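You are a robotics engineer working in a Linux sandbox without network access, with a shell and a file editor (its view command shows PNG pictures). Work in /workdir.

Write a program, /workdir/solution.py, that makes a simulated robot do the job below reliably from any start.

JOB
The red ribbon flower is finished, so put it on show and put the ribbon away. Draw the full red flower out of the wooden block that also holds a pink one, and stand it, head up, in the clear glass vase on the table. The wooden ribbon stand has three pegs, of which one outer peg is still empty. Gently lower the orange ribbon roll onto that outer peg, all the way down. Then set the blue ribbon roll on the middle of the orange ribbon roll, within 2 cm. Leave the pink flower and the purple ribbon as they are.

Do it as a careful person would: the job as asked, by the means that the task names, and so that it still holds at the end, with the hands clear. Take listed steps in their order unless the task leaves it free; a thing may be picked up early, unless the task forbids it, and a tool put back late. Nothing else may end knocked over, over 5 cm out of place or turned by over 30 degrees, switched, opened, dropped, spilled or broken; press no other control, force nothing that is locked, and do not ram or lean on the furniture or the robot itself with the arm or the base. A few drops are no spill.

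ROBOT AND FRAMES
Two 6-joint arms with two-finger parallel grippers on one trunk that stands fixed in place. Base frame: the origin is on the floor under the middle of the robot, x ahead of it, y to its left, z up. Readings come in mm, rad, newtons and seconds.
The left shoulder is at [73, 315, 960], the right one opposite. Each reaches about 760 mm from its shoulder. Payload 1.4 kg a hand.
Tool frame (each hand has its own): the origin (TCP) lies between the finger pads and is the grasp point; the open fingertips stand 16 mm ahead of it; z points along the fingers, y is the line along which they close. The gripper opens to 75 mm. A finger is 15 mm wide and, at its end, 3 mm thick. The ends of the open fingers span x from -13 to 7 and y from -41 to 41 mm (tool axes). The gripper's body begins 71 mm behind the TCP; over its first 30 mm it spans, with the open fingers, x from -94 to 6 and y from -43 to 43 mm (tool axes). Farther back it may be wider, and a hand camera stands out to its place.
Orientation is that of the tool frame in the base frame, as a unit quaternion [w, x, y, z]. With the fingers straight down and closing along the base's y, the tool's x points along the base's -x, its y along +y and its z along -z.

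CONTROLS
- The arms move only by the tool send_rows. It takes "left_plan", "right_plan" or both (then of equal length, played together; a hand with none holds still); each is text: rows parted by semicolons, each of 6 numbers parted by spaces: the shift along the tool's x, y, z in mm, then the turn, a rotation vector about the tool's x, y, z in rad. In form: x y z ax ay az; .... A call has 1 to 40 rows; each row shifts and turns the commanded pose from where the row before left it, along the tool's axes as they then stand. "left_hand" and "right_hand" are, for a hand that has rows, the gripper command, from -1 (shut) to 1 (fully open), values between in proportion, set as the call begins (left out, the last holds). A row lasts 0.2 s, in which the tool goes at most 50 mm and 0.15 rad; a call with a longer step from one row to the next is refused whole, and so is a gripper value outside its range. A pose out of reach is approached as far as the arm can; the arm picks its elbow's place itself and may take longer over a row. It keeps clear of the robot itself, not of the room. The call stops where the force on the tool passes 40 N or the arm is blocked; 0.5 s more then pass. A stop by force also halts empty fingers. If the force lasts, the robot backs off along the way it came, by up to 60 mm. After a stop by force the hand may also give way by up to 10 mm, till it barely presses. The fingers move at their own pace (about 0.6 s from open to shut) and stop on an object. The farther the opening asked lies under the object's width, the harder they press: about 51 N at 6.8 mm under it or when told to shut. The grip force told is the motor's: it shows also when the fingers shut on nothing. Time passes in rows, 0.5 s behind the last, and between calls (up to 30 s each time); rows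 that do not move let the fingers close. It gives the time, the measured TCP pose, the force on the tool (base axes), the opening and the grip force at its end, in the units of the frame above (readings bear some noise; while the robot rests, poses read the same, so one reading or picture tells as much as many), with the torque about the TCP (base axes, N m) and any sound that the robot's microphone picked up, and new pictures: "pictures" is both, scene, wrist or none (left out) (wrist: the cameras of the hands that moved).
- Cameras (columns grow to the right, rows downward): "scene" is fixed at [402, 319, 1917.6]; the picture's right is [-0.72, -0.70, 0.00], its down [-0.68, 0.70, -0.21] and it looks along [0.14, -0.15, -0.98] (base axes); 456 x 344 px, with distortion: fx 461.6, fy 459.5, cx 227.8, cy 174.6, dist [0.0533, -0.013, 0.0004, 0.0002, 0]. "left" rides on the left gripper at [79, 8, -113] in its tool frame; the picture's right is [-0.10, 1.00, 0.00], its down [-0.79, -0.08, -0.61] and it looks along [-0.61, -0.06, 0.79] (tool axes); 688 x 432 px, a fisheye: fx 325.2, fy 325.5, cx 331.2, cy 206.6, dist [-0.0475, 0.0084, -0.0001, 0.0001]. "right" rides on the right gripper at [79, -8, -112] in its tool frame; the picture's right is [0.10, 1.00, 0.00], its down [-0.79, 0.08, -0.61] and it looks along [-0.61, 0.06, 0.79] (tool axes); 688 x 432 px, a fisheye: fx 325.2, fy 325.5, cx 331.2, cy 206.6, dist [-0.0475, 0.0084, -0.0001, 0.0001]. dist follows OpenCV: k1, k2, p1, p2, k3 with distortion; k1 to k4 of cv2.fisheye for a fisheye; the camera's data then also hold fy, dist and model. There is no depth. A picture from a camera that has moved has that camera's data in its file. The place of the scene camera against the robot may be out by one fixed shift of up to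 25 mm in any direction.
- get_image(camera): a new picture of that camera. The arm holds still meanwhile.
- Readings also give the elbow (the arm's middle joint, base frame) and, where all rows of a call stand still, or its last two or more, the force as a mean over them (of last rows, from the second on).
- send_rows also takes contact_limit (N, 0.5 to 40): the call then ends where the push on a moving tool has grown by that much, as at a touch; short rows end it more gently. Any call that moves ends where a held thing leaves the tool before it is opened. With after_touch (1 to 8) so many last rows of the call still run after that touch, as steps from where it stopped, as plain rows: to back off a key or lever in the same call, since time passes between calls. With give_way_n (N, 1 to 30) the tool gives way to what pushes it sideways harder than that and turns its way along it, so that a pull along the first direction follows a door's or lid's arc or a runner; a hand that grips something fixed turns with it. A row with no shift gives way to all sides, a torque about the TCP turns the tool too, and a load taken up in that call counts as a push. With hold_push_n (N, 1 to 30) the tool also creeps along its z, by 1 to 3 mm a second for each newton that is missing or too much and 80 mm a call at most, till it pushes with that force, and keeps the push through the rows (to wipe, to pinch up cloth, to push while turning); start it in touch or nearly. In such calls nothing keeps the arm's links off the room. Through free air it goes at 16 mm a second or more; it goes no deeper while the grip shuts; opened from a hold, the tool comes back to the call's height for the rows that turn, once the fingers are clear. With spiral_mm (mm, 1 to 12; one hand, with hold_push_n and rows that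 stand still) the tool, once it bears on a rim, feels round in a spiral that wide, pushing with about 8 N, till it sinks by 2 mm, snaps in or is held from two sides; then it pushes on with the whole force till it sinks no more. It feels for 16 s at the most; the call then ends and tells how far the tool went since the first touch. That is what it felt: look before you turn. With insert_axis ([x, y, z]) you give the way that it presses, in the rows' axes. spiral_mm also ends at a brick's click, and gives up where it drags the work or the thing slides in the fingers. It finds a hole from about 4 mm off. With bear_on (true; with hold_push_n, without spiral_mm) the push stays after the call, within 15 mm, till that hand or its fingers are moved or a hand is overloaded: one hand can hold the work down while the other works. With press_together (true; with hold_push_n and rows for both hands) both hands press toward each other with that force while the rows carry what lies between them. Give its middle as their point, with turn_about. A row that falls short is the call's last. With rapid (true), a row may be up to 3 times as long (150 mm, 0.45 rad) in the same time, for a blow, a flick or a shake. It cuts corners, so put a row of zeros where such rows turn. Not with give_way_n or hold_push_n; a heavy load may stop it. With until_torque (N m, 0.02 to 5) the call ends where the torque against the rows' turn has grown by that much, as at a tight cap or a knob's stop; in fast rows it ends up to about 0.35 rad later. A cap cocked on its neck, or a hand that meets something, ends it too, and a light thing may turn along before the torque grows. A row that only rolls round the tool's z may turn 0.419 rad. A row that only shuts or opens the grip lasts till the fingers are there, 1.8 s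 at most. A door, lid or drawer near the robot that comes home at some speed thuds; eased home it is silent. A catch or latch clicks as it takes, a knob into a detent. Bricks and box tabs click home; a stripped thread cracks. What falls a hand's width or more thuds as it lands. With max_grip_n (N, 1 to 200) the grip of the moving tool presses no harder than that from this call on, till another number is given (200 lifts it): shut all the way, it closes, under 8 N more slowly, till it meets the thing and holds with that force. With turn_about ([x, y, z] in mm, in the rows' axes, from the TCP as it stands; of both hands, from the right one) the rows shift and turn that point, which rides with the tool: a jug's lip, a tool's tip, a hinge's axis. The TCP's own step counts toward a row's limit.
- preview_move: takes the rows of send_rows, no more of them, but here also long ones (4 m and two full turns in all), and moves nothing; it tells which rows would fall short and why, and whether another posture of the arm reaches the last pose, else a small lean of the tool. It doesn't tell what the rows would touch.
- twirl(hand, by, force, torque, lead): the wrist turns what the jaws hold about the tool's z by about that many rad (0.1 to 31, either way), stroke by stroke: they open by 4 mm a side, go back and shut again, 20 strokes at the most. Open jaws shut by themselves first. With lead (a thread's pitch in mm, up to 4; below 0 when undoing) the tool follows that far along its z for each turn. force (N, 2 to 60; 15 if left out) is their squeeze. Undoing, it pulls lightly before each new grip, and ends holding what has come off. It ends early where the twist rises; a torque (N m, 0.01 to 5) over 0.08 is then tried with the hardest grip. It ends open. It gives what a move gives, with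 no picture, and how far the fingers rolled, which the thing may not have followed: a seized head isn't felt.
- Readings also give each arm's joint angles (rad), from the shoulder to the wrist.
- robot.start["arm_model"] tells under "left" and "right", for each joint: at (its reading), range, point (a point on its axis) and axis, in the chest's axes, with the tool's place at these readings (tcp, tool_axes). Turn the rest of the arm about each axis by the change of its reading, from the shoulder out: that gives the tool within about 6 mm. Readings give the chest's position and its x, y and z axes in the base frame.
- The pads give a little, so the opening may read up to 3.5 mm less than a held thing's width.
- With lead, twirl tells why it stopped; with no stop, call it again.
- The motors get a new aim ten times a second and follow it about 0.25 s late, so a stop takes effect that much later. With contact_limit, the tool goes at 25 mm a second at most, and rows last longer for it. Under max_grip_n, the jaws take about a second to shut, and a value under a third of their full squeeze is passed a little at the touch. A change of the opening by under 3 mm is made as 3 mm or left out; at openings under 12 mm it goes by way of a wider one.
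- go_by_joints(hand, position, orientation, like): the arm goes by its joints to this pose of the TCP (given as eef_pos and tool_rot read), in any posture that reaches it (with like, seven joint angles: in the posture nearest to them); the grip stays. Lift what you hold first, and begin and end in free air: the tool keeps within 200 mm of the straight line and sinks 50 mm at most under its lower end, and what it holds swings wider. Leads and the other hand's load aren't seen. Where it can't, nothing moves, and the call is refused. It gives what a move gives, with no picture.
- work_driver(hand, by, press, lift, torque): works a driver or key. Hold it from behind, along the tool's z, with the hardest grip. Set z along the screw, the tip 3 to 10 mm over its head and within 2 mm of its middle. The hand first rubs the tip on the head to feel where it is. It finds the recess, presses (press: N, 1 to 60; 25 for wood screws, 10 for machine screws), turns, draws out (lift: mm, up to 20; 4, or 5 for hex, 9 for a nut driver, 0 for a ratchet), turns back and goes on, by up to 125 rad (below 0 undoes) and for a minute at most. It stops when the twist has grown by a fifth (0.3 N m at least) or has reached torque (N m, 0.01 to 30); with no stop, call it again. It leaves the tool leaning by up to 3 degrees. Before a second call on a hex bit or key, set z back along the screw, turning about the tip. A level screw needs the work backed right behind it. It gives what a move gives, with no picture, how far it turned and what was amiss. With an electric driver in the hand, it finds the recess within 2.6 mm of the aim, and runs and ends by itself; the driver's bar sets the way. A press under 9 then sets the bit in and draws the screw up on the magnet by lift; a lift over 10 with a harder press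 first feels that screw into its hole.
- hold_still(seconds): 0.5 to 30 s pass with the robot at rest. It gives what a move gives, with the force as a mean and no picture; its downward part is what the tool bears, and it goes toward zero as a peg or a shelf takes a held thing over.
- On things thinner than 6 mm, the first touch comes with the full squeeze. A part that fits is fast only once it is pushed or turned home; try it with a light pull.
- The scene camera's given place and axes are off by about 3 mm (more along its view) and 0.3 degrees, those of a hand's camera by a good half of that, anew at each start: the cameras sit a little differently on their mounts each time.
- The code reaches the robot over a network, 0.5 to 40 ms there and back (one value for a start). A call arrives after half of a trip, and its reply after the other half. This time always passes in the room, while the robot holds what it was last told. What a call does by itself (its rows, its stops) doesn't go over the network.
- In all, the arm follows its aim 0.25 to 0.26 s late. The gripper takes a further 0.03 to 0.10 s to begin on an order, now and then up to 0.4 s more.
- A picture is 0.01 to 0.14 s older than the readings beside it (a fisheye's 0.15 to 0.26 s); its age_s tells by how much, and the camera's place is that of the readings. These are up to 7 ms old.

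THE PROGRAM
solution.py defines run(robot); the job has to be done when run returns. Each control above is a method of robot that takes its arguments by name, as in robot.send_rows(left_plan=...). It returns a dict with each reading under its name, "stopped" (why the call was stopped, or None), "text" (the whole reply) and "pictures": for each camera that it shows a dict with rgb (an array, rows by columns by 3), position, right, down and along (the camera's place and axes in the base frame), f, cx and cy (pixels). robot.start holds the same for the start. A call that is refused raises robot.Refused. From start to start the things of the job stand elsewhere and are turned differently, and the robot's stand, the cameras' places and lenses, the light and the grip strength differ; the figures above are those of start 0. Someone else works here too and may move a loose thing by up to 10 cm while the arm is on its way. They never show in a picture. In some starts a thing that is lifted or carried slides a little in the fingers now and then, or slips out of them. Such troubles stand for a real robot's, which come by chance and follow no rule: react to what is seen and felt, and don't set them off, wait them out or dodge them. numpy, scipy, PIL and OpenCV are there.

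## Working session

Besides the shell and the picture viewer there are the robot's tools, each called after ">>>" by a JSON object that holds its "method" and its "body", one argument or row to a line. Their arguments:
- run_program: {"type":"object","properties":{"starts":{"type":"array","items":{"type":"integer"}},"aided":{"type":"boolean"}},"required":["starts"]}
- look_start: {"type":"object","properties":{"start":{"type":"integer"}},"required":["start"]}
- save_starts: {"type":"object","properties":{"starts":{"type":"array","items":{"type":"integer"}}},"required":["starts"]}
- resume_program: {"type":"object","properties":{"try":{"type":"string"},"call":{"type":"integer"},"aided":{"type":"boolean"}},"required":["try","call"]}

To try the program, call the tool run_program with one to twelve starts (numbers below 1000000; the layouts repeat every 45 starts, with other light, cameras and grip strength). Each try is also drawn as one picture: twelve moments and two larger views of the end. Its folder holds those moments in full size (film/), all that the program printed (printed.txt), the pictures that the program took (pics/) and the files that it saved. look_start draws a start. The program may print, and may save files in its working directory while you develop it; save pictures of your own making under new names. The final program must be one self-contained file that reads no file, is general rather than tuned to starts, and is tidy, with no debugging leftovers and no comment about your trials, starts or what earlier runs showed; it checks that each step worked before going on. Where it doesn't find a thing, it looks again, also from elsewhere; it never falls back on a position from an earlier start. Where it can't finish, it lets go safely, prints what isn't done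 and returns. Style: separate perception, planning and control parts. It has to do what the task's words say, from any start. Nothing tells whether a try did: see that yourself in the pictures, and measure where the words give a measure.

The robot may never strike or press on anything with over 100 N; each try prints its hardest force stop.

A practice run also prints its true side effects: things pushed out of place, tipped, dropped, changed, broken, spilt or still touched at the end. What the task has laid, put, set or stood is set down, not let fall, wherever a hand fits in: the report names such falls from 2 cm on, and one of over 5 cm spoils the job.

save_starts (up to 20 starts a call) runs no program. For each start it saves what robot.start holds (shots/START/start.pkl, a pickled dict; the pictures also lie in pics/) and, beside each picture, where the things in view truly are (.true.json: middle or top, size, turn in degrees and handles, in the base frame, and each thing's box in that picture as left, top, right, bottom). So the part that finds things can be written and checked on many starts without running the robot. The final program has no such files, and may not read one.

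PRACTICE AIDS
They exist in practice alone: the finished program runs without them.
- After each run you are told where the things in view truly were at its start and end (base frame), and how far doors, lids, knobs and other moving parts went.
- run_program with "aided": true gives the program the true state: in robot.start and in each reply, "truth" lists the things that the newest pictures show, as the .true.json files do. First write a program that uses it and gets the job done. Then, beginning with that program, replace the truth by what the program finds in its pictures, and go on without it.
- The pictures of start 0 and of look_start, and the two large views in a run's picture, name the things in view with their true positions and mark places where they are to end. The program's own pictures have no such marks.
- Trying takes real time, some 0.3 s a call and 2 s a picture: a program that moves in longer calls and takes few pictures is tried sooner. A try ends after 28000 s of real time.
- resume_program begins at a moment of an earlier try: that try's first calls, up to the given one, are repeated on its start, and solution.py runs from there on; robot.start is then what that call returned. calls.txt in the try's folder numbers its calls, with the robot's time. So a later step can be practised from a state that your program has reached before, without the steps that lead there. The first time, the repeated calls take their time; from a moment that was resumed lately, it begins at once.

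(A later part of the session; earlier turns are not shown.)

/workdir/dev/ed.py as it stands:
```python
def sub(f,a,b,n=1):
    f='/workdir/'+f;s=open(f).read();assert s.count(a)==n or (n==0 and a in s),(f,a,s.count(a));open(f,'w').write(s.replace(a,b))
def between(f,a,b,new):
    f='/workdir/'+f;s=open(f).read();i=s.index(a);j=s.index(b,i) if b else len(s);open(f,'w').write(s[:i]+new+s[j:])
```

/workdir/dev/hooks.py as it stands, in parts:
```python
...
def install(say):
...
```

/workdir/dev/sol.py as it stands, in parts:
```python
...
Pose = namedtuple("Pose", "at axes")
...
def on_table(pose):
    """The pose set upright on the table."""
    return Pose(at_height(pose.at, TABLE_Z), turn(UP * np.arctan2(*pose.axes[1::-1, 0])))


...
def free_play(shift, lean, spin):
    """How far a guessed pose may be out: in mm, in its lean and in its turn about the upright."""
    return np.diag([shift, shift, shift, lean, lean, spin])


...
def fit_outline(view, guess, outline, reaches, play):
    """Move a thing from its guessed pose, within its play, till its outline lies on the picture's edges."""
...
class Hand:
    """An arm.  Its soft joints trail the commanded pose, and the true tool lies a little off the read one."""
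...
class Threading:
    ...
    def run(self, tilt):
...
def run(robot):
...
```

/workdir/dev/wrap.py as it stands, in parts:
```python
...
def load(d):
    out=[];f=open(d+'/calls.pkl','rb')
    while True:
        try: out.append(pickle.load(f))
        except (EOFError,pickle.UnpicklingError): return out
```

>>> {"method": "run_program", "body": {
  "starts": [90,135,180,96,116],
  "aided": true
}}

```text
start 90: the program crashed; ended at 15 s after 9 calls; force stops 0; side effects: none; picture: runs/029_start90/film.png
truly, at the start (base frame, mm): finished flower middle [671.0, 480.0, 868.0], turned -90.0 degrees; glass vase middle [564.0, 234.0, 825.0], turned -84.0 degrees; ribbon roll middle [576.0, -68.0, 772.0], turned -24.0 degrees; third ribbon stand peg top [680.0, 35.0, 776.0], turned -90.0 degrees; ribbon roll middle [544.0, 133.0, 772.0], turned -34.0 degrees; glued petal middle [489.0, 483.0, 954.0], its own corners [[496.0, 491.0, 949.0], [481.0, 493.0, 963.0], [479.0, 476.0, 962.0], [495.0, 474.0, 949.0]], 84% lying open; glued petal middle [505.0, 506.0, 954.0], its own corners [[515.0, 503.0, 949.0], [508.0, 518.0, 962.0], [493.0, 511.0, 962.0], [500.0, 496.0, 949.0]], 84% lying open; glued petal middle [496.0, 480.0, 965.0], its own corners [[500.0, 488.0, 958.0], [493.0, 488.0, 977.0], [493.0, 472.0, 977.0], [500.0, 472.0, 958.0]], 44% lying open; glued petal middle [516.0, 500.0, 966.0], its own corners [[524.0, 497.0, 959.0], [523.0, 503.0, 979.0], [507.0, 503.0, 978.0], [508.0, 496.0, 958.0]], 42% lying open; finished flower middle [521.0, 480.0, 868.0], turned -90.0 degrees; glued petal middle [501.0, 456.0, 954.0], its own corners [[498.0, 466.0, 948.0], [489.0, 454.0, 963.0], [503.0, 444.0, 963.0], [512.0, 458.0, 950.0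]], 82% lying open; glued petal middle [533.0, 503.0, 955.0], its own corners [[536.0, 492.0, 951.0], [545.0, 505.0, 965.0], [532.0, 515.0, 964.0], [523.0, 502.0, 950.0]], 78% lying open; glued petal middle [515.0, 461.0, 966.0], its own corners [[507.0, 464.0, 958.0], [506.0, 458.0, 978.0], [522.0, 457.0, 979.0], [524.0, 463.0, 959.0]], 38% lying open; glued petal middle [536.0, 480.0, 967.0], its own corners [[533.0, 472.0, 959.0], [539.0, 472.0, 979.0], [538.0, 488.0, 979.0], [533.0, 488.0, 959.0]], 37% lying open; glued petal middle [526.0, 454.0, 955.0], its own corners [[516.0, 457.0, 950.0], [521.0, 442.0, 964.0], [537.0, 448.0, 965.0], [532.0, 463.0, 951.0]], 81% lying open; glued petal middle [545.0, 476.0, 956.0], its own corners [[537.0, 469.0, 950.0], [552.0, 467.0, 965.0], [554.0, 483.0, 966.0], [540.0, 485.0, 950.0]], 80% lying open
truly, at the end (base frame, mm): finished flower middle [671.0, 480.0, 868.0], turned -90.0 degrees; glass vase middle [564.0, 234.0, 825.0], turned -84.0 degrees; ribbon roll middle [576.0, -68.0, 772.0], turned -24.0 degrees; third ribbon stand peg top [680.0, 35.0, 776.0], turned -90.0 degrees; ribbon roll middle [544.0, 133.0, 772.0], turned -34.0 degrees; glued petal middle [489.0, 483.0, 954.0], its own corners [[496.0, 491.0, 949.0], [481.0, 493.0, 963.0], [479.0, 476.0, 962.0], [495.0, 474.0, 949.0]], 84% lying open; glued petal middle [496.0, 480.0, 965.0], its own corners [[500.0, 488.0, 958.0], [493.0, 488.0, 977.0], [493.0, 472.0, 977.0], [500.0, 472.0, 958.0]], 44% lying open; glued petal middle [501.0, 456.0, 954.0], its own corners [[498.0, 466.0, 948.0], [489.0, 454.0, 963.0], [503.0, 444.0, 963.0], [512.0, 458.0, 950.0]], 82% lying open; glued petal middle [505.0, 506.0, 954.0], its own corners [[515.0, 503.0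, 949.0], [508.0, 518.0, 962.0], [493.0, 511.0, 962.0], [500.0, 496.0, 949.0]], 84% lying open; glued petal middle [516.0, 500.0, 966.0], its own corners [[524.0, 497.0, 959.0], [523.0, 503.0, 979.0], [507.0, 503.0, 978.0], [508.0, 496.0, 958.0]], 42% lying open; glued petal middle [515.0, 461.0, 966.0], its own corners [[507.0, 464.0, 958.0], [506.0, 458.0, 978.0], [522.0, 457.0, 979.0], [524.0, 463.0, 959.0]], 38% lying open; glued petal middle [526.0, 454.0, 955.0], its own corners [[516.0, 457.0, 950.0], [521.0, 442.0, 964.0], [537.0, 448.0, 965.0], [532.0, 463.0, 951.0]], 81% lying open; glued petal middle [533.0, 503.0, 955.0], its own corners [[536.0, 492.0, 951.0], [545.0, 505.0, 965.0], [532.0, 515.0, 964.0], [523.0, 502.0, 950.0]], 78% lying open; glued petal middle [536.0, 480.0, 967.0], its own corners [[533.0, 472.0, 959.0], [539.0, 472.0, 979.0], [538.0, 488.0, 979.0], [533.0, 488.0, 959.0]], 37% lying open; finished flower middle [521.0, 480.0, 868.0], turned -90.0 degrees; glued petal middle [545.0, 476.0, 956.0], its own corners [[537.0, 469.0, 950.0], [552.0, 467.0, 965.0], [554.0, 483.0, 966.0], [540.0, 485.0, 950.0]], 80% lying open
Traceback (most recent call last):
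  File "solution.py", line 3, in run
    def run(robot): hooks.run(robot)
                    ~~~~~~~~~^^^^^^^
  File "/workdir/dev/hooks.py", line 34, in run
    r=Logged(robot);install(r.say);import faults;faults.install(sol,r);sol.run(r)
                                                                       ~~~~~~~^^^
  File "/workdir/dev/sol.py", line 1581, in run
    if succeeds(table, show_flower, keep="red"):
       ~~~~~~~~^^^^^^^^^^^^^^^^^^^^^^^^^^^^^^^^
  File "/workdir/dev/sol.py", line 1571, in succeeds
    step(table)
    ~~~~^^^^^^^
  File "/workdir/dev/sol.py", line 1326, in show_flower
    table.look_round("red", "pink", "block", "vase")
    ~~~~~~~~~~~~~~~~^^^^^^^^^^^^^^^^^^^^^^^^^^^^^^^^
  File "/workdir/dev/sol.py", line 1165, in look_round
    found = survey(self.scene())
  File "/workdir/dev/hooks.py", line 15, in g
    r=f(*a,**k)
  File "/workdir/dev/sol.py", line 337, in survey
    found["stand"] = find_stand(view, found["purple"])
                     ~~~~~~~~~~^^^^^^^^^^^^^^^^^^^^^^^
  File "/workdir/dev/sol.py", line 325, in find_stand
    stand = find_board(view, wood, stand_outline, STAND_HALF, STAND_HEIGHT / 2, purple, PEG_PITCH + 20)
  File "/workdir/dev/sol.py", line 295, in find_board
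    return Pose(guess.at, on_table(fit_outline(view, guess, outline, (4, 3, 2.5), (5, 0.003, 0.05))).axes)
                                   ~~~~~~~~~~~^^^^^^^^^^^^^^^^^^^^^^^^^^^^^^^^^^^^^^^^^^^^^^^^^^^^^
  File "/workdir/dev/sol.py", line 510, in fit_outline
    miss = misses(state)
  File "/workdir/dev/sol.py", line 506, in misses
    at, axes = moved(shares)
               ~~~~~^^^^^^^^
  File "/workdir/dev/sol.py", line 494, in moved
    by = play @ shares
         ~~~~~^~~~~~~~
ValueError: matmul: Input operand 1 has a mismatch in its core dimension 0, with gufunc signature (n?,k),(k,m?)->(n?,m?) (size 6 is different from 3)

start 135: the program crashed; ended at 15 s after 9 calls; force stops 0; side effects: none; picture: runs/029_start135/film.png
truly, at the start (base frame, mm): finished flower middle [671.0, 480.0, 868.0], turned -90.0 degrees; glass vase middle [564.0, 234.0, 825.0], turned -84.0 degrees; ribbon roll middle [576.0, -68.0, 772.0], turned -24.0 degrees; third ribbon stand peg top [680.0, 35.0, 776.0], turned -90.0 degrees; ribbon roll middle [544.0, 133.0, 772.0], turned -34.0 degrees; glued petal middle [489.0, 483.0, 954.0], its own corners [[496.0, 491.0, 949.0], [481.0, 493.0, 963.0], [479.0, 476.0, 962.0], [495.0, 474.0, 949.0]], 84% lying open; glued petal middle [505.0, 506.0, 954.0], its own corners [[515.0, 503.0, 949.0], [508.0, 518.0, 962.0], [493.0, 511.0, 962.0], [500.0, 496.0, 949.0]], 84% lying open; glued petal middle [496.0, 480.0, 965.0], its own corners [[500.0, 488.0, 958.0], [493.0, 488.0, 977.0], [493.0, 472.0, 977.0], [500.0, 472.0, 958.0]], 44% lying open; glued petal middle [516.0, 500.0, 966.0], its own corners [[524.0, 497.0, 959.0], [523.0, 503.0, 979.0], [507.0, 503.0, 978.0], [508.0, 496.0, 958.0]], 42%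 lying open; finished flower middle [521.0, 480.0, 868.0], turned -90.0 degrees; glued petal middle [501.0, 456.0, 954.0], its own corners [[498.0, 466.0, 948.0], [489.0, 454.0, 963.0], [503.0, 444.0, 963.0], [512.0, 458.0, 950.0]], 82% lying open; glued petal middle [533.0, 503.0, 955.0], its own corners [[536.0, 492.0, 951.0], [545.0, 505.0, 965.0], [532.0, 515.0, 964.0], [523.0, 502.0, 950.0]], 78% lying open; glued petal middle [515.0, 461.0, 966.0], its own corners [[507.0, 464.0, 958.0], [506.0, 458.0, 978.0], [522.0, 457.0, 979.0], [524.0, 463.0, 959.0]], 38% lying open; glued petal middle [536.0, 480.0, 967.0], its own corners [[533.0, 472.0, 959.0], [539.0, 472.0, 979.0], [538.0, 488.0, 979.0], [533.0, 488.0, 959.0]], 37% lying open; glued petal middle [526.0, 454.0, 955.0], its own corners [[516.0, 457.0, 950.0], [521.0, 442.0, 964.0], [537.0, 448.0, 965.0], [532.0, 463.0, 951.0]], 81% lying open; glued petal middle [545.0, 476.0, 956.0], its own corners [[537.0, 469.0, 950.0], [552.0, 467.0, 965.0], [554.0, 483.0, 966.0], [540.0, 485.0, 950.0]], 80% lying open
truly, at the end (base frame, mm): finished flower middle [671.0, 480.0, 868.0], turned -90.0 degrees; glass vase middle [564.0, 234.0, 825.0], turned -84.0 degrees; ribbon roll middle [576.0, -68.0, 772.0], turned -24.0 degrees; third ribbon stand peg top [680.0, 35.0, 776.0], turned -90.0 degrees; ribbon roll middle [544.0, 133.0, 772.0], turned -34.0 degrees; glued petal middle [489.0, 483.0, 954.0], its own corners [[496.0, 491.0, 949.0], [481.0, 493.0, 963.0], [479.0, 476.0, 962.0], [495.0, 474.0, 949.0]], 84% lying open; glued petal middle [496.0, 480.0, 965.0], its own corners [[500.0, 488.0, 958.0], [493.0, 488.0, 977.0], [493.0, 472.0, 977.0], [500.0, 472.0, 958.0]], 44% lying open; glued petal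 middle [501.0, 456.0, 954.0], its own corners [[498.0, 466.0, 948.0], [489.0, 454.0, 963.0], [503.0, 444.0, 963.0], [512.0, 458.0, 950.0]], 82% lying open; glued petal middle [505.0, 506.0, 954.0], its own corners [[515.0, 503.0, 949.0], [508.0, 518.0, 962.0], [493.0, 511.0, 962.0], [500.0, 496.0, 949.0]], 84% lying open; glued petal middle [516.0, 500.0, 966.0], its own corners [[524.0, 497.0, 959.0], [523.0, 503.0, 979.0], [507.0, 503.0, 978.0], [508.0, 496.0, 958.0]], 42% lying open; glued petal middle [515.0, 461.0, 966.0], its own corners [[507.0, 464.0, 958.0], [506.0, 458.0, 978.0], [522.0, 457.0, 979.0], [524.0, 463.0, 959.0]], 38% lying open; glued petal middle [526.0, 454.0, 955.0], its own corners [[516.0, 457.0, 950.0], [521.0, 442.0, 964.0], [537.0, 448.0, 965.0], [532.0, 463.0, 951.0]], 81% lying open; glued petal middle [533.0, 503.0, 955.0], its own corners [[536.0, 492.0, 951.0], [545.0, 505.0, 965.0], [532.0, 515.0, 964.0], [523.0, 502.0, 950.0]], 78% lying open; glued petal middle [536.0, 480.0, 967.0], its own corners [[533.0, 472.0, 959.0], [539.0, 472.0, 979.0], [538.0, 488.0, 979.0], [533.0, 488.0, 959.0]], 37% lying open; finished flower middle [521.0, 480.0, 868.0], turned -90.0 degrees; glued petal middle [545.0, 476.0, 956.0], its own corners [[537.0, 469.0, 950.0], [552.0, 467.0, 965.0], [554.0, 483.0, 966.0], [540.0, 485.0, 950.0]], 80% lying open
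Traceback (most recent call last):
  File "solution.py", line 3, in run
    def run(robot): hooks.run(robot)
                    ~~~~~~~~~^^^^^^^
  File "/workdir/dev/hooks.py", line 34, in run
    r=Logged(robot);install(r.say);import faults;faults.install(sol,r);sol.run(r)
                                                                       ~~~~~~~^^^
  File "/workdir/dev/sol.py", line 1581, in run
    if succeeds(table, show_flower, keep="red"):
       ~~~~~~~~^^^^^^^^^^^^^^^^^^^^^^^^^^^^^^^^
  File "/workdir/dev/sol.py", line 1571, in succeeds
    step(table)
    ~~~~^^^^^^^
  File "/workdir/dev/sol.py", line 1326, in show_flower
    table.look_round("red", "pink", "block", "vase")
    ~~~~~~~~~~~~~~~~^^^^^^^^^^^^^^^^^^^^^^^^^^^^^^^^
  File "/workdir/dev/sol.py", line 1165, in look_round
    found = survey(self.scene())
  File "/workdir/dev/hooks.py", line 15, in g
    r=f(*a,**k)
  File "/workdir/dev/sol.py", line 337, in survey
    found["stand"] = find_stand(view, found["purple"])
                     ~~~~~~~~~~^^^^^^^^^^^^^^^^^^^^^^^
  File "/workdir/dev/sol.py", line 325, in find_stand
    stand = find_board(view, wood, stand_outline, STAND_HALF, STAND_HEIGHT / 2, purple, PEG_PITCH + 20)
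  File "/workdir/dev/sol.py", line 295, in find_board
    return Pose(guess.at, on_table(fit_outline(view, guess, outline, (4, 3, 2.5), (5, 0.003, 0.05))).axes)
                                   ~~~~~~~~~~~^^^^^^^^^^^^^^^^^^^^^^^^^^^^^^^^^^^^^^^^^^^^^^^^^^^^^
  File "/workdir/dev/sol.py", line 510, in fit_outline
    miss = misses(state)
  File "/workdir/dev/sol.py", line 506, in misses
    at, axes = moved(shares)
               ~~~~~^^^^^^^^
  File "/workdir/dev/sol.py", line 494, in moved
    by = play @ shares
         ~~~~~^~~~~~~~
ValueError: matmul: Input operand 1 has a mismatch in its core dimension 0, with gufunc signature (n?,k),(k,m?)->(n?,m?) (size 6 is different from 3)

start 180: the program crashed; ended at 16 s after 9 calls; force stops 0; side effects: none; picture: runs/029_start180/film.png
truly, at the start (base frame, mm): finished flower middle [671.0, 480.0, 868.0], turned -90.0 degrees; glass vase middle [564.0, 234.0, 825.0], turned -84.0 degrees; ribbon roll middle [576.0, -68.0, 772.0], turned -24.0 degrees; third ribbon stand peg top [680.0, 35.0, 776.0], turned -90.0 degrees; ribbon roll middle [544.0, 133.0, 772.0], turned -34.0 degrees; glued petal middle [489.0, 483.0, 954.0], its own corners [[496.0, 491.0, 949.0], [481.0, 493.0, 963.0], [479.0, 476.0, 962.0], [495.0, 474.0, 949.0]], 84% lying open; glued petal middle [505.0, 506.0, 954.0], its own corners [[515.0, 503.0, 949.0], [508.0, 518.0, 962.0], [493.0, 511.0, 962.0], [500.0, 496.0, 949.0]], 84% lying open; glued petal middle [496.0, 480.0, 965.0], its own corners [[500.0, 488.0, 958.0], [493.0, 488.0, 977.0], [493.0, 472.0, 977.0], [500.0, 472.0, 958.0]], 44% lying open; glued petal middle [516.0, 500.0, 966.0], its own corners [[524.0, 497.0, 959.0], [523.0, 503.0, 979.0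], [507.0, 503.0, 978.0], [508.0, 496.0, 958.0]], 42% lying open; finished flower middle [521.0, 480.0, 868.0], turned -90.0 degrees; glued petal middle [501.0, 456.0, 954.0], its own corners [[498.0, 466.0, 948.0], [489.0, 454.0, 963.0], [503.0, 444.0, 963.0], [512.0, 458.0, 950.0]], 82% lying open; glued petal middle [533.0, 503.0, 955.0], its own corners [[536.0, 492.0, 951.0], [545.0, 505.0, 965.0], [532.0, 515.0, 964.0], [523.0, 502.0, 950.0]], 78% lying open; glued petal middle [515.0, 461.0, 966.0], its own corners [[507.0, 464.0, 958.0], [506.0, 458.0, 978.0], [522.0, 457.0, 979.0], [524.0, 463.0, 959.0]], 38% lying open; glued petal middle [536.0, 480.0, 967.0], its own corners [[533.0, 472.0, 959.0], [539.0, 472.0, 979.0], [538.0, 488.0, 979.0], [533.0, 488.0, 959.0]], 37% lying open; glued petal middle [526.0, 454.0, 955.0], its own corners [[516.0, 457.0, 950.0], [521.0, 442.0, 964.0], [537.0, 448.0, 965.0], [532.0, 463.0, 951.0]], 81% lying open; glued petal middle [545.0, 476.0, 956.0], its own corners [[537.0, 469.0, 950.0], [552.0, 467.0, 965.0], [554.0, 483.0, 966.0], [540.0, 485.0, 950.0]], 80% lying open
truly, at the end (base frame, mm): finished flower middle [671.0, 480.0, 868.0], turned -90.0 degrees; glass vase middle [564.0, 234.0, 825.0], turned -84.0 degrees; ribbon roll middle [576.0, -68.0, 772.0], turned -24.0 degrees; third ribbon stand peg top [680.0, 35.0, 776.0], turned -90.0 degrees; ribbon roll middle [544.0, 133.0, 772.0], turned -34.0 degrees; glued petal middle [489.0, 483.0, 954.0], its own corners [[496.0, 491.0, 949.0], [481.0, 493.0, 963.0], [479.0, 476.0, 962.0], [495.0, 474.0, 949.0]], 84% lying open; glued petal middle [496.0, 480.0, 965.0], its own corners [[500.0, 488.0, 958.0], [493.0, 488.0, 977.0], [493.0, 472.0, 977.0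], [500.0, 472.0, 958.0]], 44% lying open; glued petal middle [501.0, 456.0, 954.0], its own corners [[498.0, 466.0, 948.0], [489.0, 454.0, 963.0], [503.0, 444.0, 963.0], [512.0, 458.0, 950.0]], 82% lying open; glued petal middle [505.0, 506.0, 954.0], its own corners [[515.0, 503.0, 949.0], [508.0, 518.0, 962.0], [493.0, 511.0, 962.0], [500.0, 496.0, 949.0]], 84% lying open; glued petal middle [516.0, 500.0, 966.0], its own corners [[524.0, 497.0, 959.0], [523.0, 503.0, 979.0], [507.0, 503.0, 978.0], [508.0, 496.0, 958.0]], 42% lying open; glued petal middle [515.0, 461.0, 966.0], its own corners [[507.0, 464.0, 958.0], [506.0, 458.0, 978.0], [522.0, 457.0, 979.0], [524.0, 463.0, 959.0]], 38% lying open; glued petal middle [526.0, 454.0, 955.0], its own corners [[516.0, 457.0, 950.0], [521.0, 442.0, 964.0], [537.0, 448.0, 965.0], [532.0, 463.0, 951.0]], 81% lying open; glued petal middle [533.0, 503.0, 955.0], its own corners [[536.0, 492.0, 951.0], [545.0, 505.0, 965.0], [532.0, 515.0, 964.0], [523.0, 502.0, 950.0]], 78% lying open; glued petal middle [536.0, 480.0, 967.0], its own corners [[533.0, 472.0, 959.0], [539.0, 472.0, 979.0], [538.0, 488.0, 979.0], [533.0, 488.0, 959.0]], 37% lying open; finished flower middle [521.0, 480.0, 868.0], turned -90.0 degrees; glued petal middle [545.0, 476.0, 956.0], its own corners [[537.0, 469.0, 950.0], [552.0, 467.0, 965.0], [554.0, 483.0, 966.0], [540.0, 485.0, 950.0]], 80% lying open
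Traceback (most recent call last):
  File "solution.py", line 3, in run
    def run(robot): hooks.run(robot)
                    ~~~~~~~~~^^^^^^^
  File "/workdir/dev/hooks.py", line 34, in run
    r=Logged(robot);install(r.say);import faults;faults.install(sol,r);sol.run(r)
                                                                       ~~~~~~~^^^
  File "/workdir/dev/sol.py", line 1581, in run
    if succeeds(table, show_flower, keep="red"):
       ~~~~~~~~^^^^^^^^^^^^^^^^^^^^^^^^^^^^^^^^
  File "/workdir/dev/sol.py", line 1571, in succeeds
    step(table)
    ~~~~^^^^^^^
  File "/workdir/dev/sol.py", line 1326, in show_flower
    table.look_round("red", "pink", "block", "vase")
    ~~~~~~~~~~~~~~~~^^^^^^^^^^^^^^^^^^^^^^^^^^^^^^^^
  File "/workdir/dev/sol.py", line 1165, in look_round
    found = survey(self.scene())
  File "/workdir/dev/hooks.py", line 15, in g
    r=f(*a,**k)
  File "/workdir/dev/sol.py", line 337, in survey
    found["stand"] = find_stand(view, found["purple"])
                     ~~~~~~~~~~^^^^^^^^^^^^^^^^^^^^^^^
  File "/workdir/dev/sol.py", line 325, in find_stand
    stand = find_board(view, wood, stand_outline, STAND_HALF, STAND_HEIGHT / 2, purple, PEG_PITCH + 20)
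  File "/workdir/dev/sol.py", line 295, in find_board
    return Pose(guess.at, on_table(fit_outline(view, guess, outline, (4, 3, 2.5), (5, 0.003, 0.05))).axes)
                                   ~~~~~~~~~~~^^^^^^^^^^^^^^^^^^^^^^^^^^^^^^^^^^^^^^^^^^^^^^^^^^^^^
  File "/workdir/dev/sol.py", line 510, in fit_outline
    miss = misses(state)
  File "/workdir/dev/sol.py", line 506, in misses
    at, axes = moved(shares)
               ~~~~~^^^^^^^^
  File "/workdir/dev/sol.py", line 494, in moved
    by = play @ shares
         ~~~~~^~~~~~~~
ValueError: matmul: Input operand 1 has a mismatch in its core dimension 0, with gufunc signature (n?,k),(k,m?)->(n?,m?) (size 6 is different from 3)

start 96: the program crashed; ended at 15 s after 9 calls; force stops 0; side effects: none; picture: runs/029_start96/film.png
truly, at the start (base frame, mm): finished flower middle [671.0, 380.0, 868.0], turned -90.0 degrees; glass vase middle [524.0, 219.0, 825.0], turned 127.0 degrees; ribbon roll middle [577.0, -138.0, 772.0], turned -9.0 degrees; third ribbon stand peg top [680.0, -65.0, 776.0], turned -90.0 degrees; ribbon roll middle [591.0, 74.0, 772.0], turned -2.0 degrees; glued petal middle [505.0, 406.0, 954.0], its own corners [[515.0, 403.0, 949.0], [508.0, 418.0, 962.0], [493.0, 411.0, 962.0], [500.0, 396.0, 949.0]], 84% lying open; glued petal middle [489.0, 383.0, 954.0], its own corners [[496.0, 391.0, 949.0], [481.0, 393.0, 963.0], [479.0, 376.0, 962.0], [495.0, 374.0, 949.0]], 84% lying open; ribbon end middle [580.0, -114.0, 773.0], its own corners [[605.0, -135.0, 760.0], [549.0, -118.0, 760.0], [548.0, -118.0, 785.0], [605.0, -135.0, 785.0]], 16% lying open; glued petal middle [497.0, 380.0, 965.0], its own corners [[500.0, 388.0, 958.0], [493.0, 388.0, 977.0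], [493.0, 372.0, 977.0], [500.0, 372.0, 958.0]], 44% lying open; glued petal middle [516.0, 400.0, 966.0], its own corners [[524.0, 397.0, 959.0], [523.0, 403.0, 979.0], [507.0, 403.0, 978.0], [508.0, 396.0, 958.0]], 42% lying open; finished flower middle [521.0, 380.0, 868.0], turned -90.0 degrees; glued petal middle [533.0, 403.0, 955.0], its own corners [[536.0, 392.0, 951.0], [545.0, 405.0, 965.0], [532.0, 415.0, 964.0], [523.0, 402.0, 950.0]], 78% lying open; glued petal middle [501.0, 356.0, 954.0], its own corners [[498.0, 366.0, 948.0], [489.0, 354.0, 963.0], [503.0, 344.0, 963.0], [512.0, 358.0, 950.0]], 82% lying open; glued petal middle [515.0, 361.0, 966.0], its own corners [[507.0, 364.0, 958.0], [506.0, 358.0, 978.0], [522.0, 357.0, 979.0], [524.0, 363.0, 959.0]], 38% lying open; glued petal middle [536.0, 380.0, 967.0], its own corners [[533.0, 372.0, 959.0], [539.0, 372.0, 979.0], [538.0, 388.0, 979.0], [533.0, 388.0, 959.0]], 37% lying open; glued petal middle [545.0, 376.0, 956.0], its own corners [[537.0, 369.0, 950.0], [552.0, 367.0, 965.0], [554.0, 383.0, 966.0], [540.0, 385.0, 950.0]], 80% lying open
truly, at the end (base frame, mm): finished flower middle [671.0, 380.0, 868.0], turned -90.0 degrees; glass vase middle [524.0, 219.0, 825.0], turned 127.0 degrees; ribbon roll middle [577.0, -138.0, 772.0], turned -9.0 degrees; third ribbon stand peg top [680.0, -65.0, 776.0], turned -90.0 degrees; ribbon roll middle [591.0, 74.0, 772.0], turned -2.0 degrees; glued petal middle [489.0, 383.0, 954.0], its own corners [[496.0, 391.0, 949.0], [481.0, 393.0, 963.0], [479.0, 376.0, 962.0], [495.0, 374.0, 949.0]], 84% lying open; glued petal middle [497.0, 380.0, 965.0], its own corners [[500.0, 388.0, 958.0], [493.0, 388.0, 977.0], [493.0, 372.0, 977.0],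 [500.0, 372.0, 958.0]], 44% lying open; glued petal middle [505.0, 406.0, 954.0], its own corners [[515.0, 403.0, 949.0], [508.0, 418.0, 962.0], [493.0, 411.0, 962.0], [500.0, 396.0, 949.0]], 84% lying open; glued petal middle [516.0, 400.0, 966.0], its own corners [[524.0, 397.0, 959.0], [523.0, 403.0, 979.0], [507.0, 403.0, 978.0], [508.0, 396.0, 958.0]], 42% lying open; glued petal middle [501.0, 356.0, 954.0], its own corners [[498.0, 366.0, 948.0], [489.0, 354.0, 963.0], [503.0, 344.0, 963.0], [512.0, 358.0, 950.0]], 82% lying open; glued petal middle [515.0, 361.0, 966.0], its own corners [[507.0, 364.0, 958.0], [506.0, 358.0, 978.0], [522.0, 357.0, 979.0], [524.0, 363.0, 959.0]], 38% lying open; glued petal middle [533.0, 403.0, 955.0], its own corners [[536.0, 392.0, 951.0], [545.0, 405.0, 965.0], [532.0, 415.0, 964.0], [523.0, 402.0, 950.0]], 78% lying open; glued petal middle [536.0, 380.0, 967.0], its own corners [[533.0, 372.0, 959.0], [539.0, 372.0, 979.0], [538.0, 388.0, 979.0], [533.0, 388.0, 959.0]], 37% lying open; glued petal middle [526.0, 354.0, 955.0], its own corners [[516.0, 357.0, 950.0], [521.0, 342.0, 964.0], [537.0, 348.0, 965.0], [532.0, 363.0, 951.0]], 81% lying open; finished flower middle [521.0, 380.0, 868.0], turned -90.0 degrees; glued petal middle [545.0, 376.0, 956.0], its own corners [[537.0, 369.0, 950.0], [552.0, 367.0, 965.0], [554.0, 383.0, 966.0], [540.0, 385.0, 950.0]], 80% lying open
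Traceback (most recent call last):
  File "solution.py", line 3, in run
    def run(robot): hooks.run(robot)
                    ~~~~~~~~~^^^^^^^
  File "/workdir/dev/hooks.py", line 34, in run
    r=Logged(robot);install(r.say);import faults;faults.install(sol,r);sol.run(r)
                                                                       ~~~~~~~^^^
  File "/workdir/dev/sol.py", line 1581, in run
    if succeeds(table, show_flower, keep="red"):
       ~~~~~~~~^^^^^^^^^^^^^^^^^^^^^^^^^^^^^^^^
  File "/workdir/dev/sol.py", line 1571, in succeeds
    step(table)
    ~~~~^^^^^^^
  File "/workdir/dev/sol.py", line 1326, in show_flower
    table.look_round("red", "pink", "block", "vase")
    ~~~~~~~~~~~~~~~~^^^^^^^^^^^^^^^^^^^^^^^^^^^^^^^^
  File "/workdir/dev/sol.py", line 1165, in look_round
    found = survey(self.scene())
  File "/workdir/dev/hooks.py", line 15, in g
    r=f(*a,**k)
  File "/workdir/dev/sol.py", line 337, in survey
    found["stand"] = find_stand(view, found["purple"])
                     ~~~~~~~~~~^^^^^^^^^^^^^^^^^^^^^^^
  File "/workdir/dev/sol.py", line 325, in find_stand
    stand = find_board(view, wood, stand_outline, STAND_HALF, STAND_HEIGHT / 2, purple, PEG_PITCH + 20)
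  File "/workdir/dev/sol.py", line 295, in find_board
    return Pose(guess.at, on_table(fit_outline(view, guess, outline, (4, 3, 2.5), (5, 0.003, 0.05))).axes)
                                   ~~~~~~~~~~~^^^^^^^^^^^^^^^^^^^^^^^^^^^^^^^^^^^^^^^^^^^^^^^^^^^^^
  File "/workdir/dev/sol.py", line 510, in fit_outline
    miss = misses(state)
  File "/workdir/dev/sol.py", line 506, in misses
    at, axes = moved(shares)
               ~~~~~^^^^^^^^
  File "/workdir/dev/sol.py", line 494, in moved
    by = play @ shares
         ~~~~~^~~~~~~~
ValueError: matmul: Input operand 1 has a mismatch in its core dimension 0, with gufunc signature (n?,k),(k,m?)->(n?,m?) (size 6 is different from 3)

start 116: the program crashed; ended at 16 s after 9 calls; force stops 0; side effects: none; picture: runs/029_start116/film.png
truly, at the start (base frame, mm): finished flower middle [671.0, 380.0, 868.0], turned -90.0 degrees; glass vase middle [572.0, 154.0, 825.0], turned -28.0 degrees; ribbon roll middle [529.0, -185.0, 772.0], turned 151.0 degrees; third ribbon stand peg top [680.0, -65.0, 776.0], turned -90.0 degrees; ribbon roll middle [564.0, 27.0, 772.0], turned 167.0 degrees; ribbon end middle [518.0, -207.0, 773.0], its own corners [[502.0, -179.0, 760.0], [549.0, -214.0, 760.0], [549.0, -214.0, 785.0], [502.0, -179.0, 785.0]], 16% lying open; glued petal middle [505.0, 406.0, 954.0], its own corners [[515.0, 403.0, 949.0], [508.0, 418.0, 962.0], [493.0, 411.0, 962.0], [500.0, 396.0, 949.0]], 84% lying open; glued petal middle [489.0, 383.0, 954.0], its own corners [[496.0, 391.0, 949.0], [481.0, 393.0, 963.0], [479.0, 376.0, 962.0], [495.0, 374.0, 949.0]], 84% lying open; glued petal middle [496.0, 380.0, 965.0], its own corners [[500.0, 388.0, 958.0], [493.0, 388.0,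 977.0], [493.0, 372.0, 977.0], [500.0, 372.0, 958.0]], 44% lying open; glued petal middle [516.0, 400.0, 966.0], its own corners [[524.0, 397.0, 959.0], [523.0, 403.0, 979.0], [507.0, 403.0, 978.0], [508.0, 396.0, 958.0]], 42% lying open; finished flower middle [521.0, 380.0, 868.0], turned -90.0 degrees; glued petal middle [533.0, 403.0, 955.0], its own corners [[536.0, 392.0, 951.0], [545.0, 405.0, 965.0], [532.0, 415.0, 964.0], [523.0, 402.0, 950.0]], 78% lying open; glued petal middle [501.0, 356.0, 954.0], its own corners [[498.0, 366.0, 948.0], [489.0, 354.0, 963.0], [503.0, 344.0, 963.0], [512.0, 358.0, 950.0]], 82% lying open; glued petal middle [515.0, 361.0, 966.0], its own corners [[507.0, 364.0, 958.0], [506.0, 358.0, 978.0], [522.0, 357.0, 979.0], [524.0, 363.0, 959.0]], 38% lying open; glued petal middle [536.0, 380.0, 967.0], its own corners [[533.0, 372.0, 959.0], [539.0, 372.0, 979.0], [538.0, 388.0, 979.0], [533.0, 388.0, 959.0]], 37% lying open; glued petal middle [545.0, 376.0, 956.0], its own corners [[537.0, 369.0, 950.0], [552.0, 367.0, 965.0], [554.0, 383.0, 966.0], [540.0, 385.0, 950.0]], 80% lying open
truly, at the end (base frame, mm): finished flower middle [671.0, 380.0, 868.0], turned -90.0 degrees; glass vase middle [572.0, 154.0, 825.0], turned -28.0 degrees; ribbon roll middle [529.0, -185.0, 772.0], turned 151.0 degrees; third ribbon stand peg top [680.0, -65.0, 776.0], turned -90.0 degrees; ribbon roll middle [564.0, 27.0, 772.0], turned 167.0 degrees; glued petal middle [489.0, 383.0, 954.0], its own corners [[496.0, 391.0, 949.0], [481.0, 393.0, 963.0], [479.0, 376.0, 962.0], [495.0, 374.0, 949.0]], 84% lying open; glued petal middle [496.0, 380.0, 965.0], its own corners [[500.0, 388.0, 958.0], [493.0, 388.0, 977.0], [493.0, 372.0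, 977.0], [500.0, 372.0, 958.0]], 44% lying open; glued petal middle [505.0, 406.0, 954.0], its own corners [[515.0, 403.0, 949.0], [508.0, 418.0, 962.0], [493.0, 411.0, 962.0], [500.0, 396.0, 949.0]], 84% lying open; glued petal middle [516.0, 400.0, 966.0], its own corners [[524.0, 397.0, 959.0], [523.0, 403.0, 979.0], [507.0, 403.0, 978.0], [508.0, 396.0, 958.0]], 42% lying open; glued petal middle [501.0, 356.0, 954.0], its own corners [[498.0, 366.0, 948.0], [489.0, 354.0, 963.0], [503.0, 344.0, 963.0], [512.0, 358.0, 950.0]], 82% lying open; glued petal middle [515.0, 361.0, 966.0], its own corners [[507.0, 364.0, 958.0], [506.0, 358.0, 978.0], [522.0, 357.0, 979.0], [524.0, 363.0, 959.0]], 38% lying open; glued petal middle [533.0, 403.0, 955.0], its own corners [[536.0, 392.0, 951.0], [545.0, 405.0, 965.0], [532.0, 415.0, 964.0], [523.0, 402.0, 950.0]], 78% lying open; glued petal middle [536.0, 380.0, 967.0], its own corners [[533.0, 372.0, 959.0], [539.0, 372.0, 979.0], [538.0, 388.0, 979.0], [533.0, 388.0, 959.0]], 37% lying open; glued petal middle [526.0, 354.0, 955.0], its own corners [[516.0, 357.0, 950.0], [521.0, 342.0, 964.0], [537.0, 348.0, 965.0], [532.0, 363.0, 951.0]], 81% lying open; finished flower middle [521.0, 380.0, 868.0], turned -90.0 degrees; glued petal middle [545.0, 376.0, 956.0], its own corners [[537.0, 369.0, 950.0], [552.0, 367.0, 965.0], [554.0, 383.0, 966.0], [540.0, 385.0, 950.0]], 80% lying open
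Traceback (most recent call last):
  File "solution.py", line 3, in run
    def run(robot): hooks.run(robot)
                    ~~~~~~~~~^^^^^^^
  File "/workdir/dev/hooks.py", line 34, in run
    r=Logged(robot);install(r.say);import faults;faults.install(sol,r);sol.run(r)
                                                                       ~~~~~~~^^^
  File "/workdir/dev/sol.py", line 1581, in run
    if succeeds(table, show_flower, keep="red"):
       ~~~~~~~~^^^^^^^^^^^^^^^^^^^^^^^^^^^^^^^^
  File "/workdir/dev/sol.py", line 1571, in succeeds
    step(table)
    ~~~~^^^^^^^
  File "/workdir/dev/sol.py", line 1326, in show_flower
    table.look_round("red", "pink", "block", "vase")
    ~~~~~~~~~~~~~~~~^^^^^^^^^^^^^^^^^^^^^^^^^^^^^^^^
  File "/workdir/dev/sol.py", line 1165, in look_round
    found = survey(self.scene())
  File "/workdir/dev/hooks.py", line 15, in g
    r=f(*a,**k)
  File "/workdir/dev/sol.py", line 337, in survey
    found["stand"] = find_stand(view, found["purple"])
                     ~~~~~~~~~~^^^^^^^^^^^^^^^^^^^^^^^
  File "/workdir/dev/sol.py", line 325, in find_stand
    stand = find_board(view, wood, stand_outline, STAND_HALF, STAND_HEIGHT / 2, purple, PEG_PITCH + 20)
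  File "/workdir/dev/sol.py", line 295, in find_board
    return Pose(guess.at, on_table(fit_outline(view, guess, outline, (4, 3, 2.5), (5, 0.003, 0.05))).axes)
                                   ~~~~~~~~~~~^^^^^^^^^^^^^^^^^^^^^^^^^^^^^^^^^^^^^^^^^^^^^^^^^^^^^
  File "/workdir/dev/sol.py", line 510, in fit_outline
    miss = misses(state)
  File "/workdir/dev/sol.py", line 506, in misses
    at, axes = moved(shares)
               ~~~~~^^^^^^^^
  File "/workdir/dev/sol.py", line 494, in moved
    by = play @ shares
         ~~~~~^~~~~~~~
ValueError: matmul: Input operand 1 has a mismatch in its core dimension 0, with gufunc signature (n?,k),(k,m?)->(n?,m?) (size 6 is different from 3)
```

```bash
cd /workdir; rm -rf runs/029_*; cat > /tmp/e.py <<'E'
import sys; sys.path.insert(0,'/workdir/dev')
from ed import *
sub('src/12_search.py','''    return Pose(guess.at, on_table(fit_outline(view, guess, outline, (4, 3, 2.5), (5, 0.003, 0.05))).axes)''','''    fit = fit_outline(view, guess, outline, (4, 3, 2.5), free_play(5, 0.003, 0.05))
    return Pose(guess.at, on_table(fit).axes)''')
E
python /tmp/e.py; dev/build.sh; grep -n "fit_outline(\|best_fit(" src/*.py | cut -c1-170
cat > dev/replay.py <<'E'
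"""Smoke test: feeds the replies of a logged run to the present program, keeping in step by the pictures."""
import sys; sys.path.insert(0,'/workdir/dev')
import sol,hooks
from wrap import load
class End(BaseException): pass
class Replay:
    class Refused(Exception): pass
    def __init__(s,C): s.C=C;s.start=C[0][2];s.i=0;s.last=s.start
    def send_rows(s,**k):
        if s.i+1<len(s.C) and s.C[s.i+1][0]=='send_rows': s.i+=1;s.last=s.C[s.i][2]
        return s.last
    def get_image(s,**k):
        s.i+=1
        while s.i<len(s.C) and s.C[s.i][0]!='get_image': s.last=s.C[s.i][2];s.i+=1
        if s.i>=len(s.C) or s.C[s.i][1]!=k: raise End
        for h in s.hands:
            if h.side==k['camera']: h.reply=s.last
        return s.C[s.i][2]
if __name__=='__main__':
    R=Replay(load('/workdir/runs/'+sys.argv[1]));R.hands=[]
    init=sol.Hand.__init__
    def hi(s,*a): init(s,*a);R.hands.append(s)
    sol.Hand.__init__=hi
    if len(sys.argv)>2: hooks.install(lambda *a:print(R.i,*a))
    try: sol.run(R)
    except End: pass
    print('replayed',R.i,'of',len(R.C)-1)
E
OMP_NUM_THREADS=1 python dev/replay.py 028_start84 | tail -3 & OMP_NUM_THREADS=1 python dev/replay.py 028_start90 v | grep -E ' M h|replayed|Error|TROUBLE' | head -14 | cut -c1-150; wait
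```

```text
src/12_search.py:93:    fit = fit_outline(view, guess, outline, (4, 3, 2.5), free_play(5, 0.003, 0.05))
src/14_outline.py:142:def fit_outline(view, guess, outline, reaches, play):
src/14_outline.py:173:def best_fit(view, guesses, outline, reaches, play):
src/14_outline.py:175:    best = max((fit_outline(view, guess, outline, reaches, play) for guess in guesses), key=lambda fit: fit.support)
src/14_outline.py:176:    return fit_outline(view, best, outline, (3, 2.5, 2.5), play)
src/14_outline.py:183:    return best_fit(view, guesses, outline, (12, 7, 4, 3), roll_play(view, guess, 7, 0.04))
src/14_outline.py:189:    fit = fit_outline(view, guess, outline, (4, 3, 2.5, 2.5), play)
src/14_outline.py:197:    slid = best_fit(view, guesses, outline, (10, 6, 4, 3), play)
src/14_outline.py:205:    return best_fit(view, guesses, outline, (24, 16, 10, 6, 4, 2.5), free_play(12, 0.04, 0.08))
52 TROUBLE the fingers missed the orange roll
replayed 55 of 273
replayed 142 of 142
```

```bash
cd /workdir; python - <<'E'
import sys; sys.path.insert(0,'/workdir/dev')
from ed import *
sub('dev/replay.py',"""        if s.i+1<len(s.C) and s.C[s.i+1][0]=='send_rows': s.i+=1;s.last=s.C[s.i][2]
""","""        while s.i+1<len(s.C) and s.C[s.i+1][0]=='send_rows':
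            grip='max_grip_n' in s.C[s.i+1][1]
            if grip and 'max_grip_n' not in k: break
            s.i+=1;s.last=s.C[s.i][2]
            if grip or 'max_grip_n' not in k: break
""")
E
OMP_NUM_THREADS=1 python dev/replay.py 028_start90 v | grep -E ' M h|replayed|Error|TROUBLE' | head -14 | cut -c1-150
```

```text
57 M h 30.8 shift [4.  6.6] by [1.4 0.8] lag [ 1.7 -4.8  8. ] held [13.6 -0.1 11.6]
59 M h 7.4 shift [-5.9 -3. ] by [1.6 1.1] lag [ 7.6 -3.8  9.3] held [13.6  0.2 11.7]
61 M h 9.9 shift [-5.2  1.9] by [1.7 1.5] lag [11.4 -5.7 13. ] held [13.7  0.1 11.7]
63 M h 3.3 shift [-3.6  1.8] by [0.7 1.5] lag [14.6 -7.9 10. ] held [13.5  0.4 11.6]
65 M h 0.8 shift [-5.1  2.7] by [0.3 2.5] lag [ 20.7 -10.7   4. ] held [13.   0.2 11.2]
67 M h 0.7 shift [-4.2  2.4] by [-0.6  1.1] lag [ 28.6 -14.4  -1.3] held [12.8  0.2 11.1]
69 M h 4.0 shift [ 5.2 -1.6] by [-2.  -2.7] lag [ 24.1 -13.1  -2.9] held [13.1  0.2 11.3]
71 M h 35.8 shift [ 6.  -2.1] by [-2.3 -2.9] lag [0. 0. 0.] held [13.1  0.6 11.4]
73 M h 0.9 shift [ 3.7 -0.7] by [-1.1 -1.4] lag [ -7.2   2.4 -14. ] held [13.   0.2 11.3]
75 M h 7.0 shift [1.6 0.1] by [-0.9 -1.7] lag [0. 0. 0.] held [12.7  0.5 11. ]
77 M h 2.6 shift [ 9.  -2.5] by [ 0.1 -3.4] lag [0. 0. 0.] held [13.8 -0.2 11.9]
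79 M h 24.4 shift [ 9.3 -2.3] by [ 0.3 -3.9] lag [0. 0. 0.] held [13.4 -0.2 11.6]
81 M h 18.7 shift [ 7.3 -3. ] by [ 0.5 -3.9] lag [0. 0. 0.] held [13.9 -0.3 12. ]
83 M h 22.6 shift [-3.5 -3.5] by [ 6.2 11.6] lag [4.1 0.7 5.9] held [13.4  0.  11.8]
```

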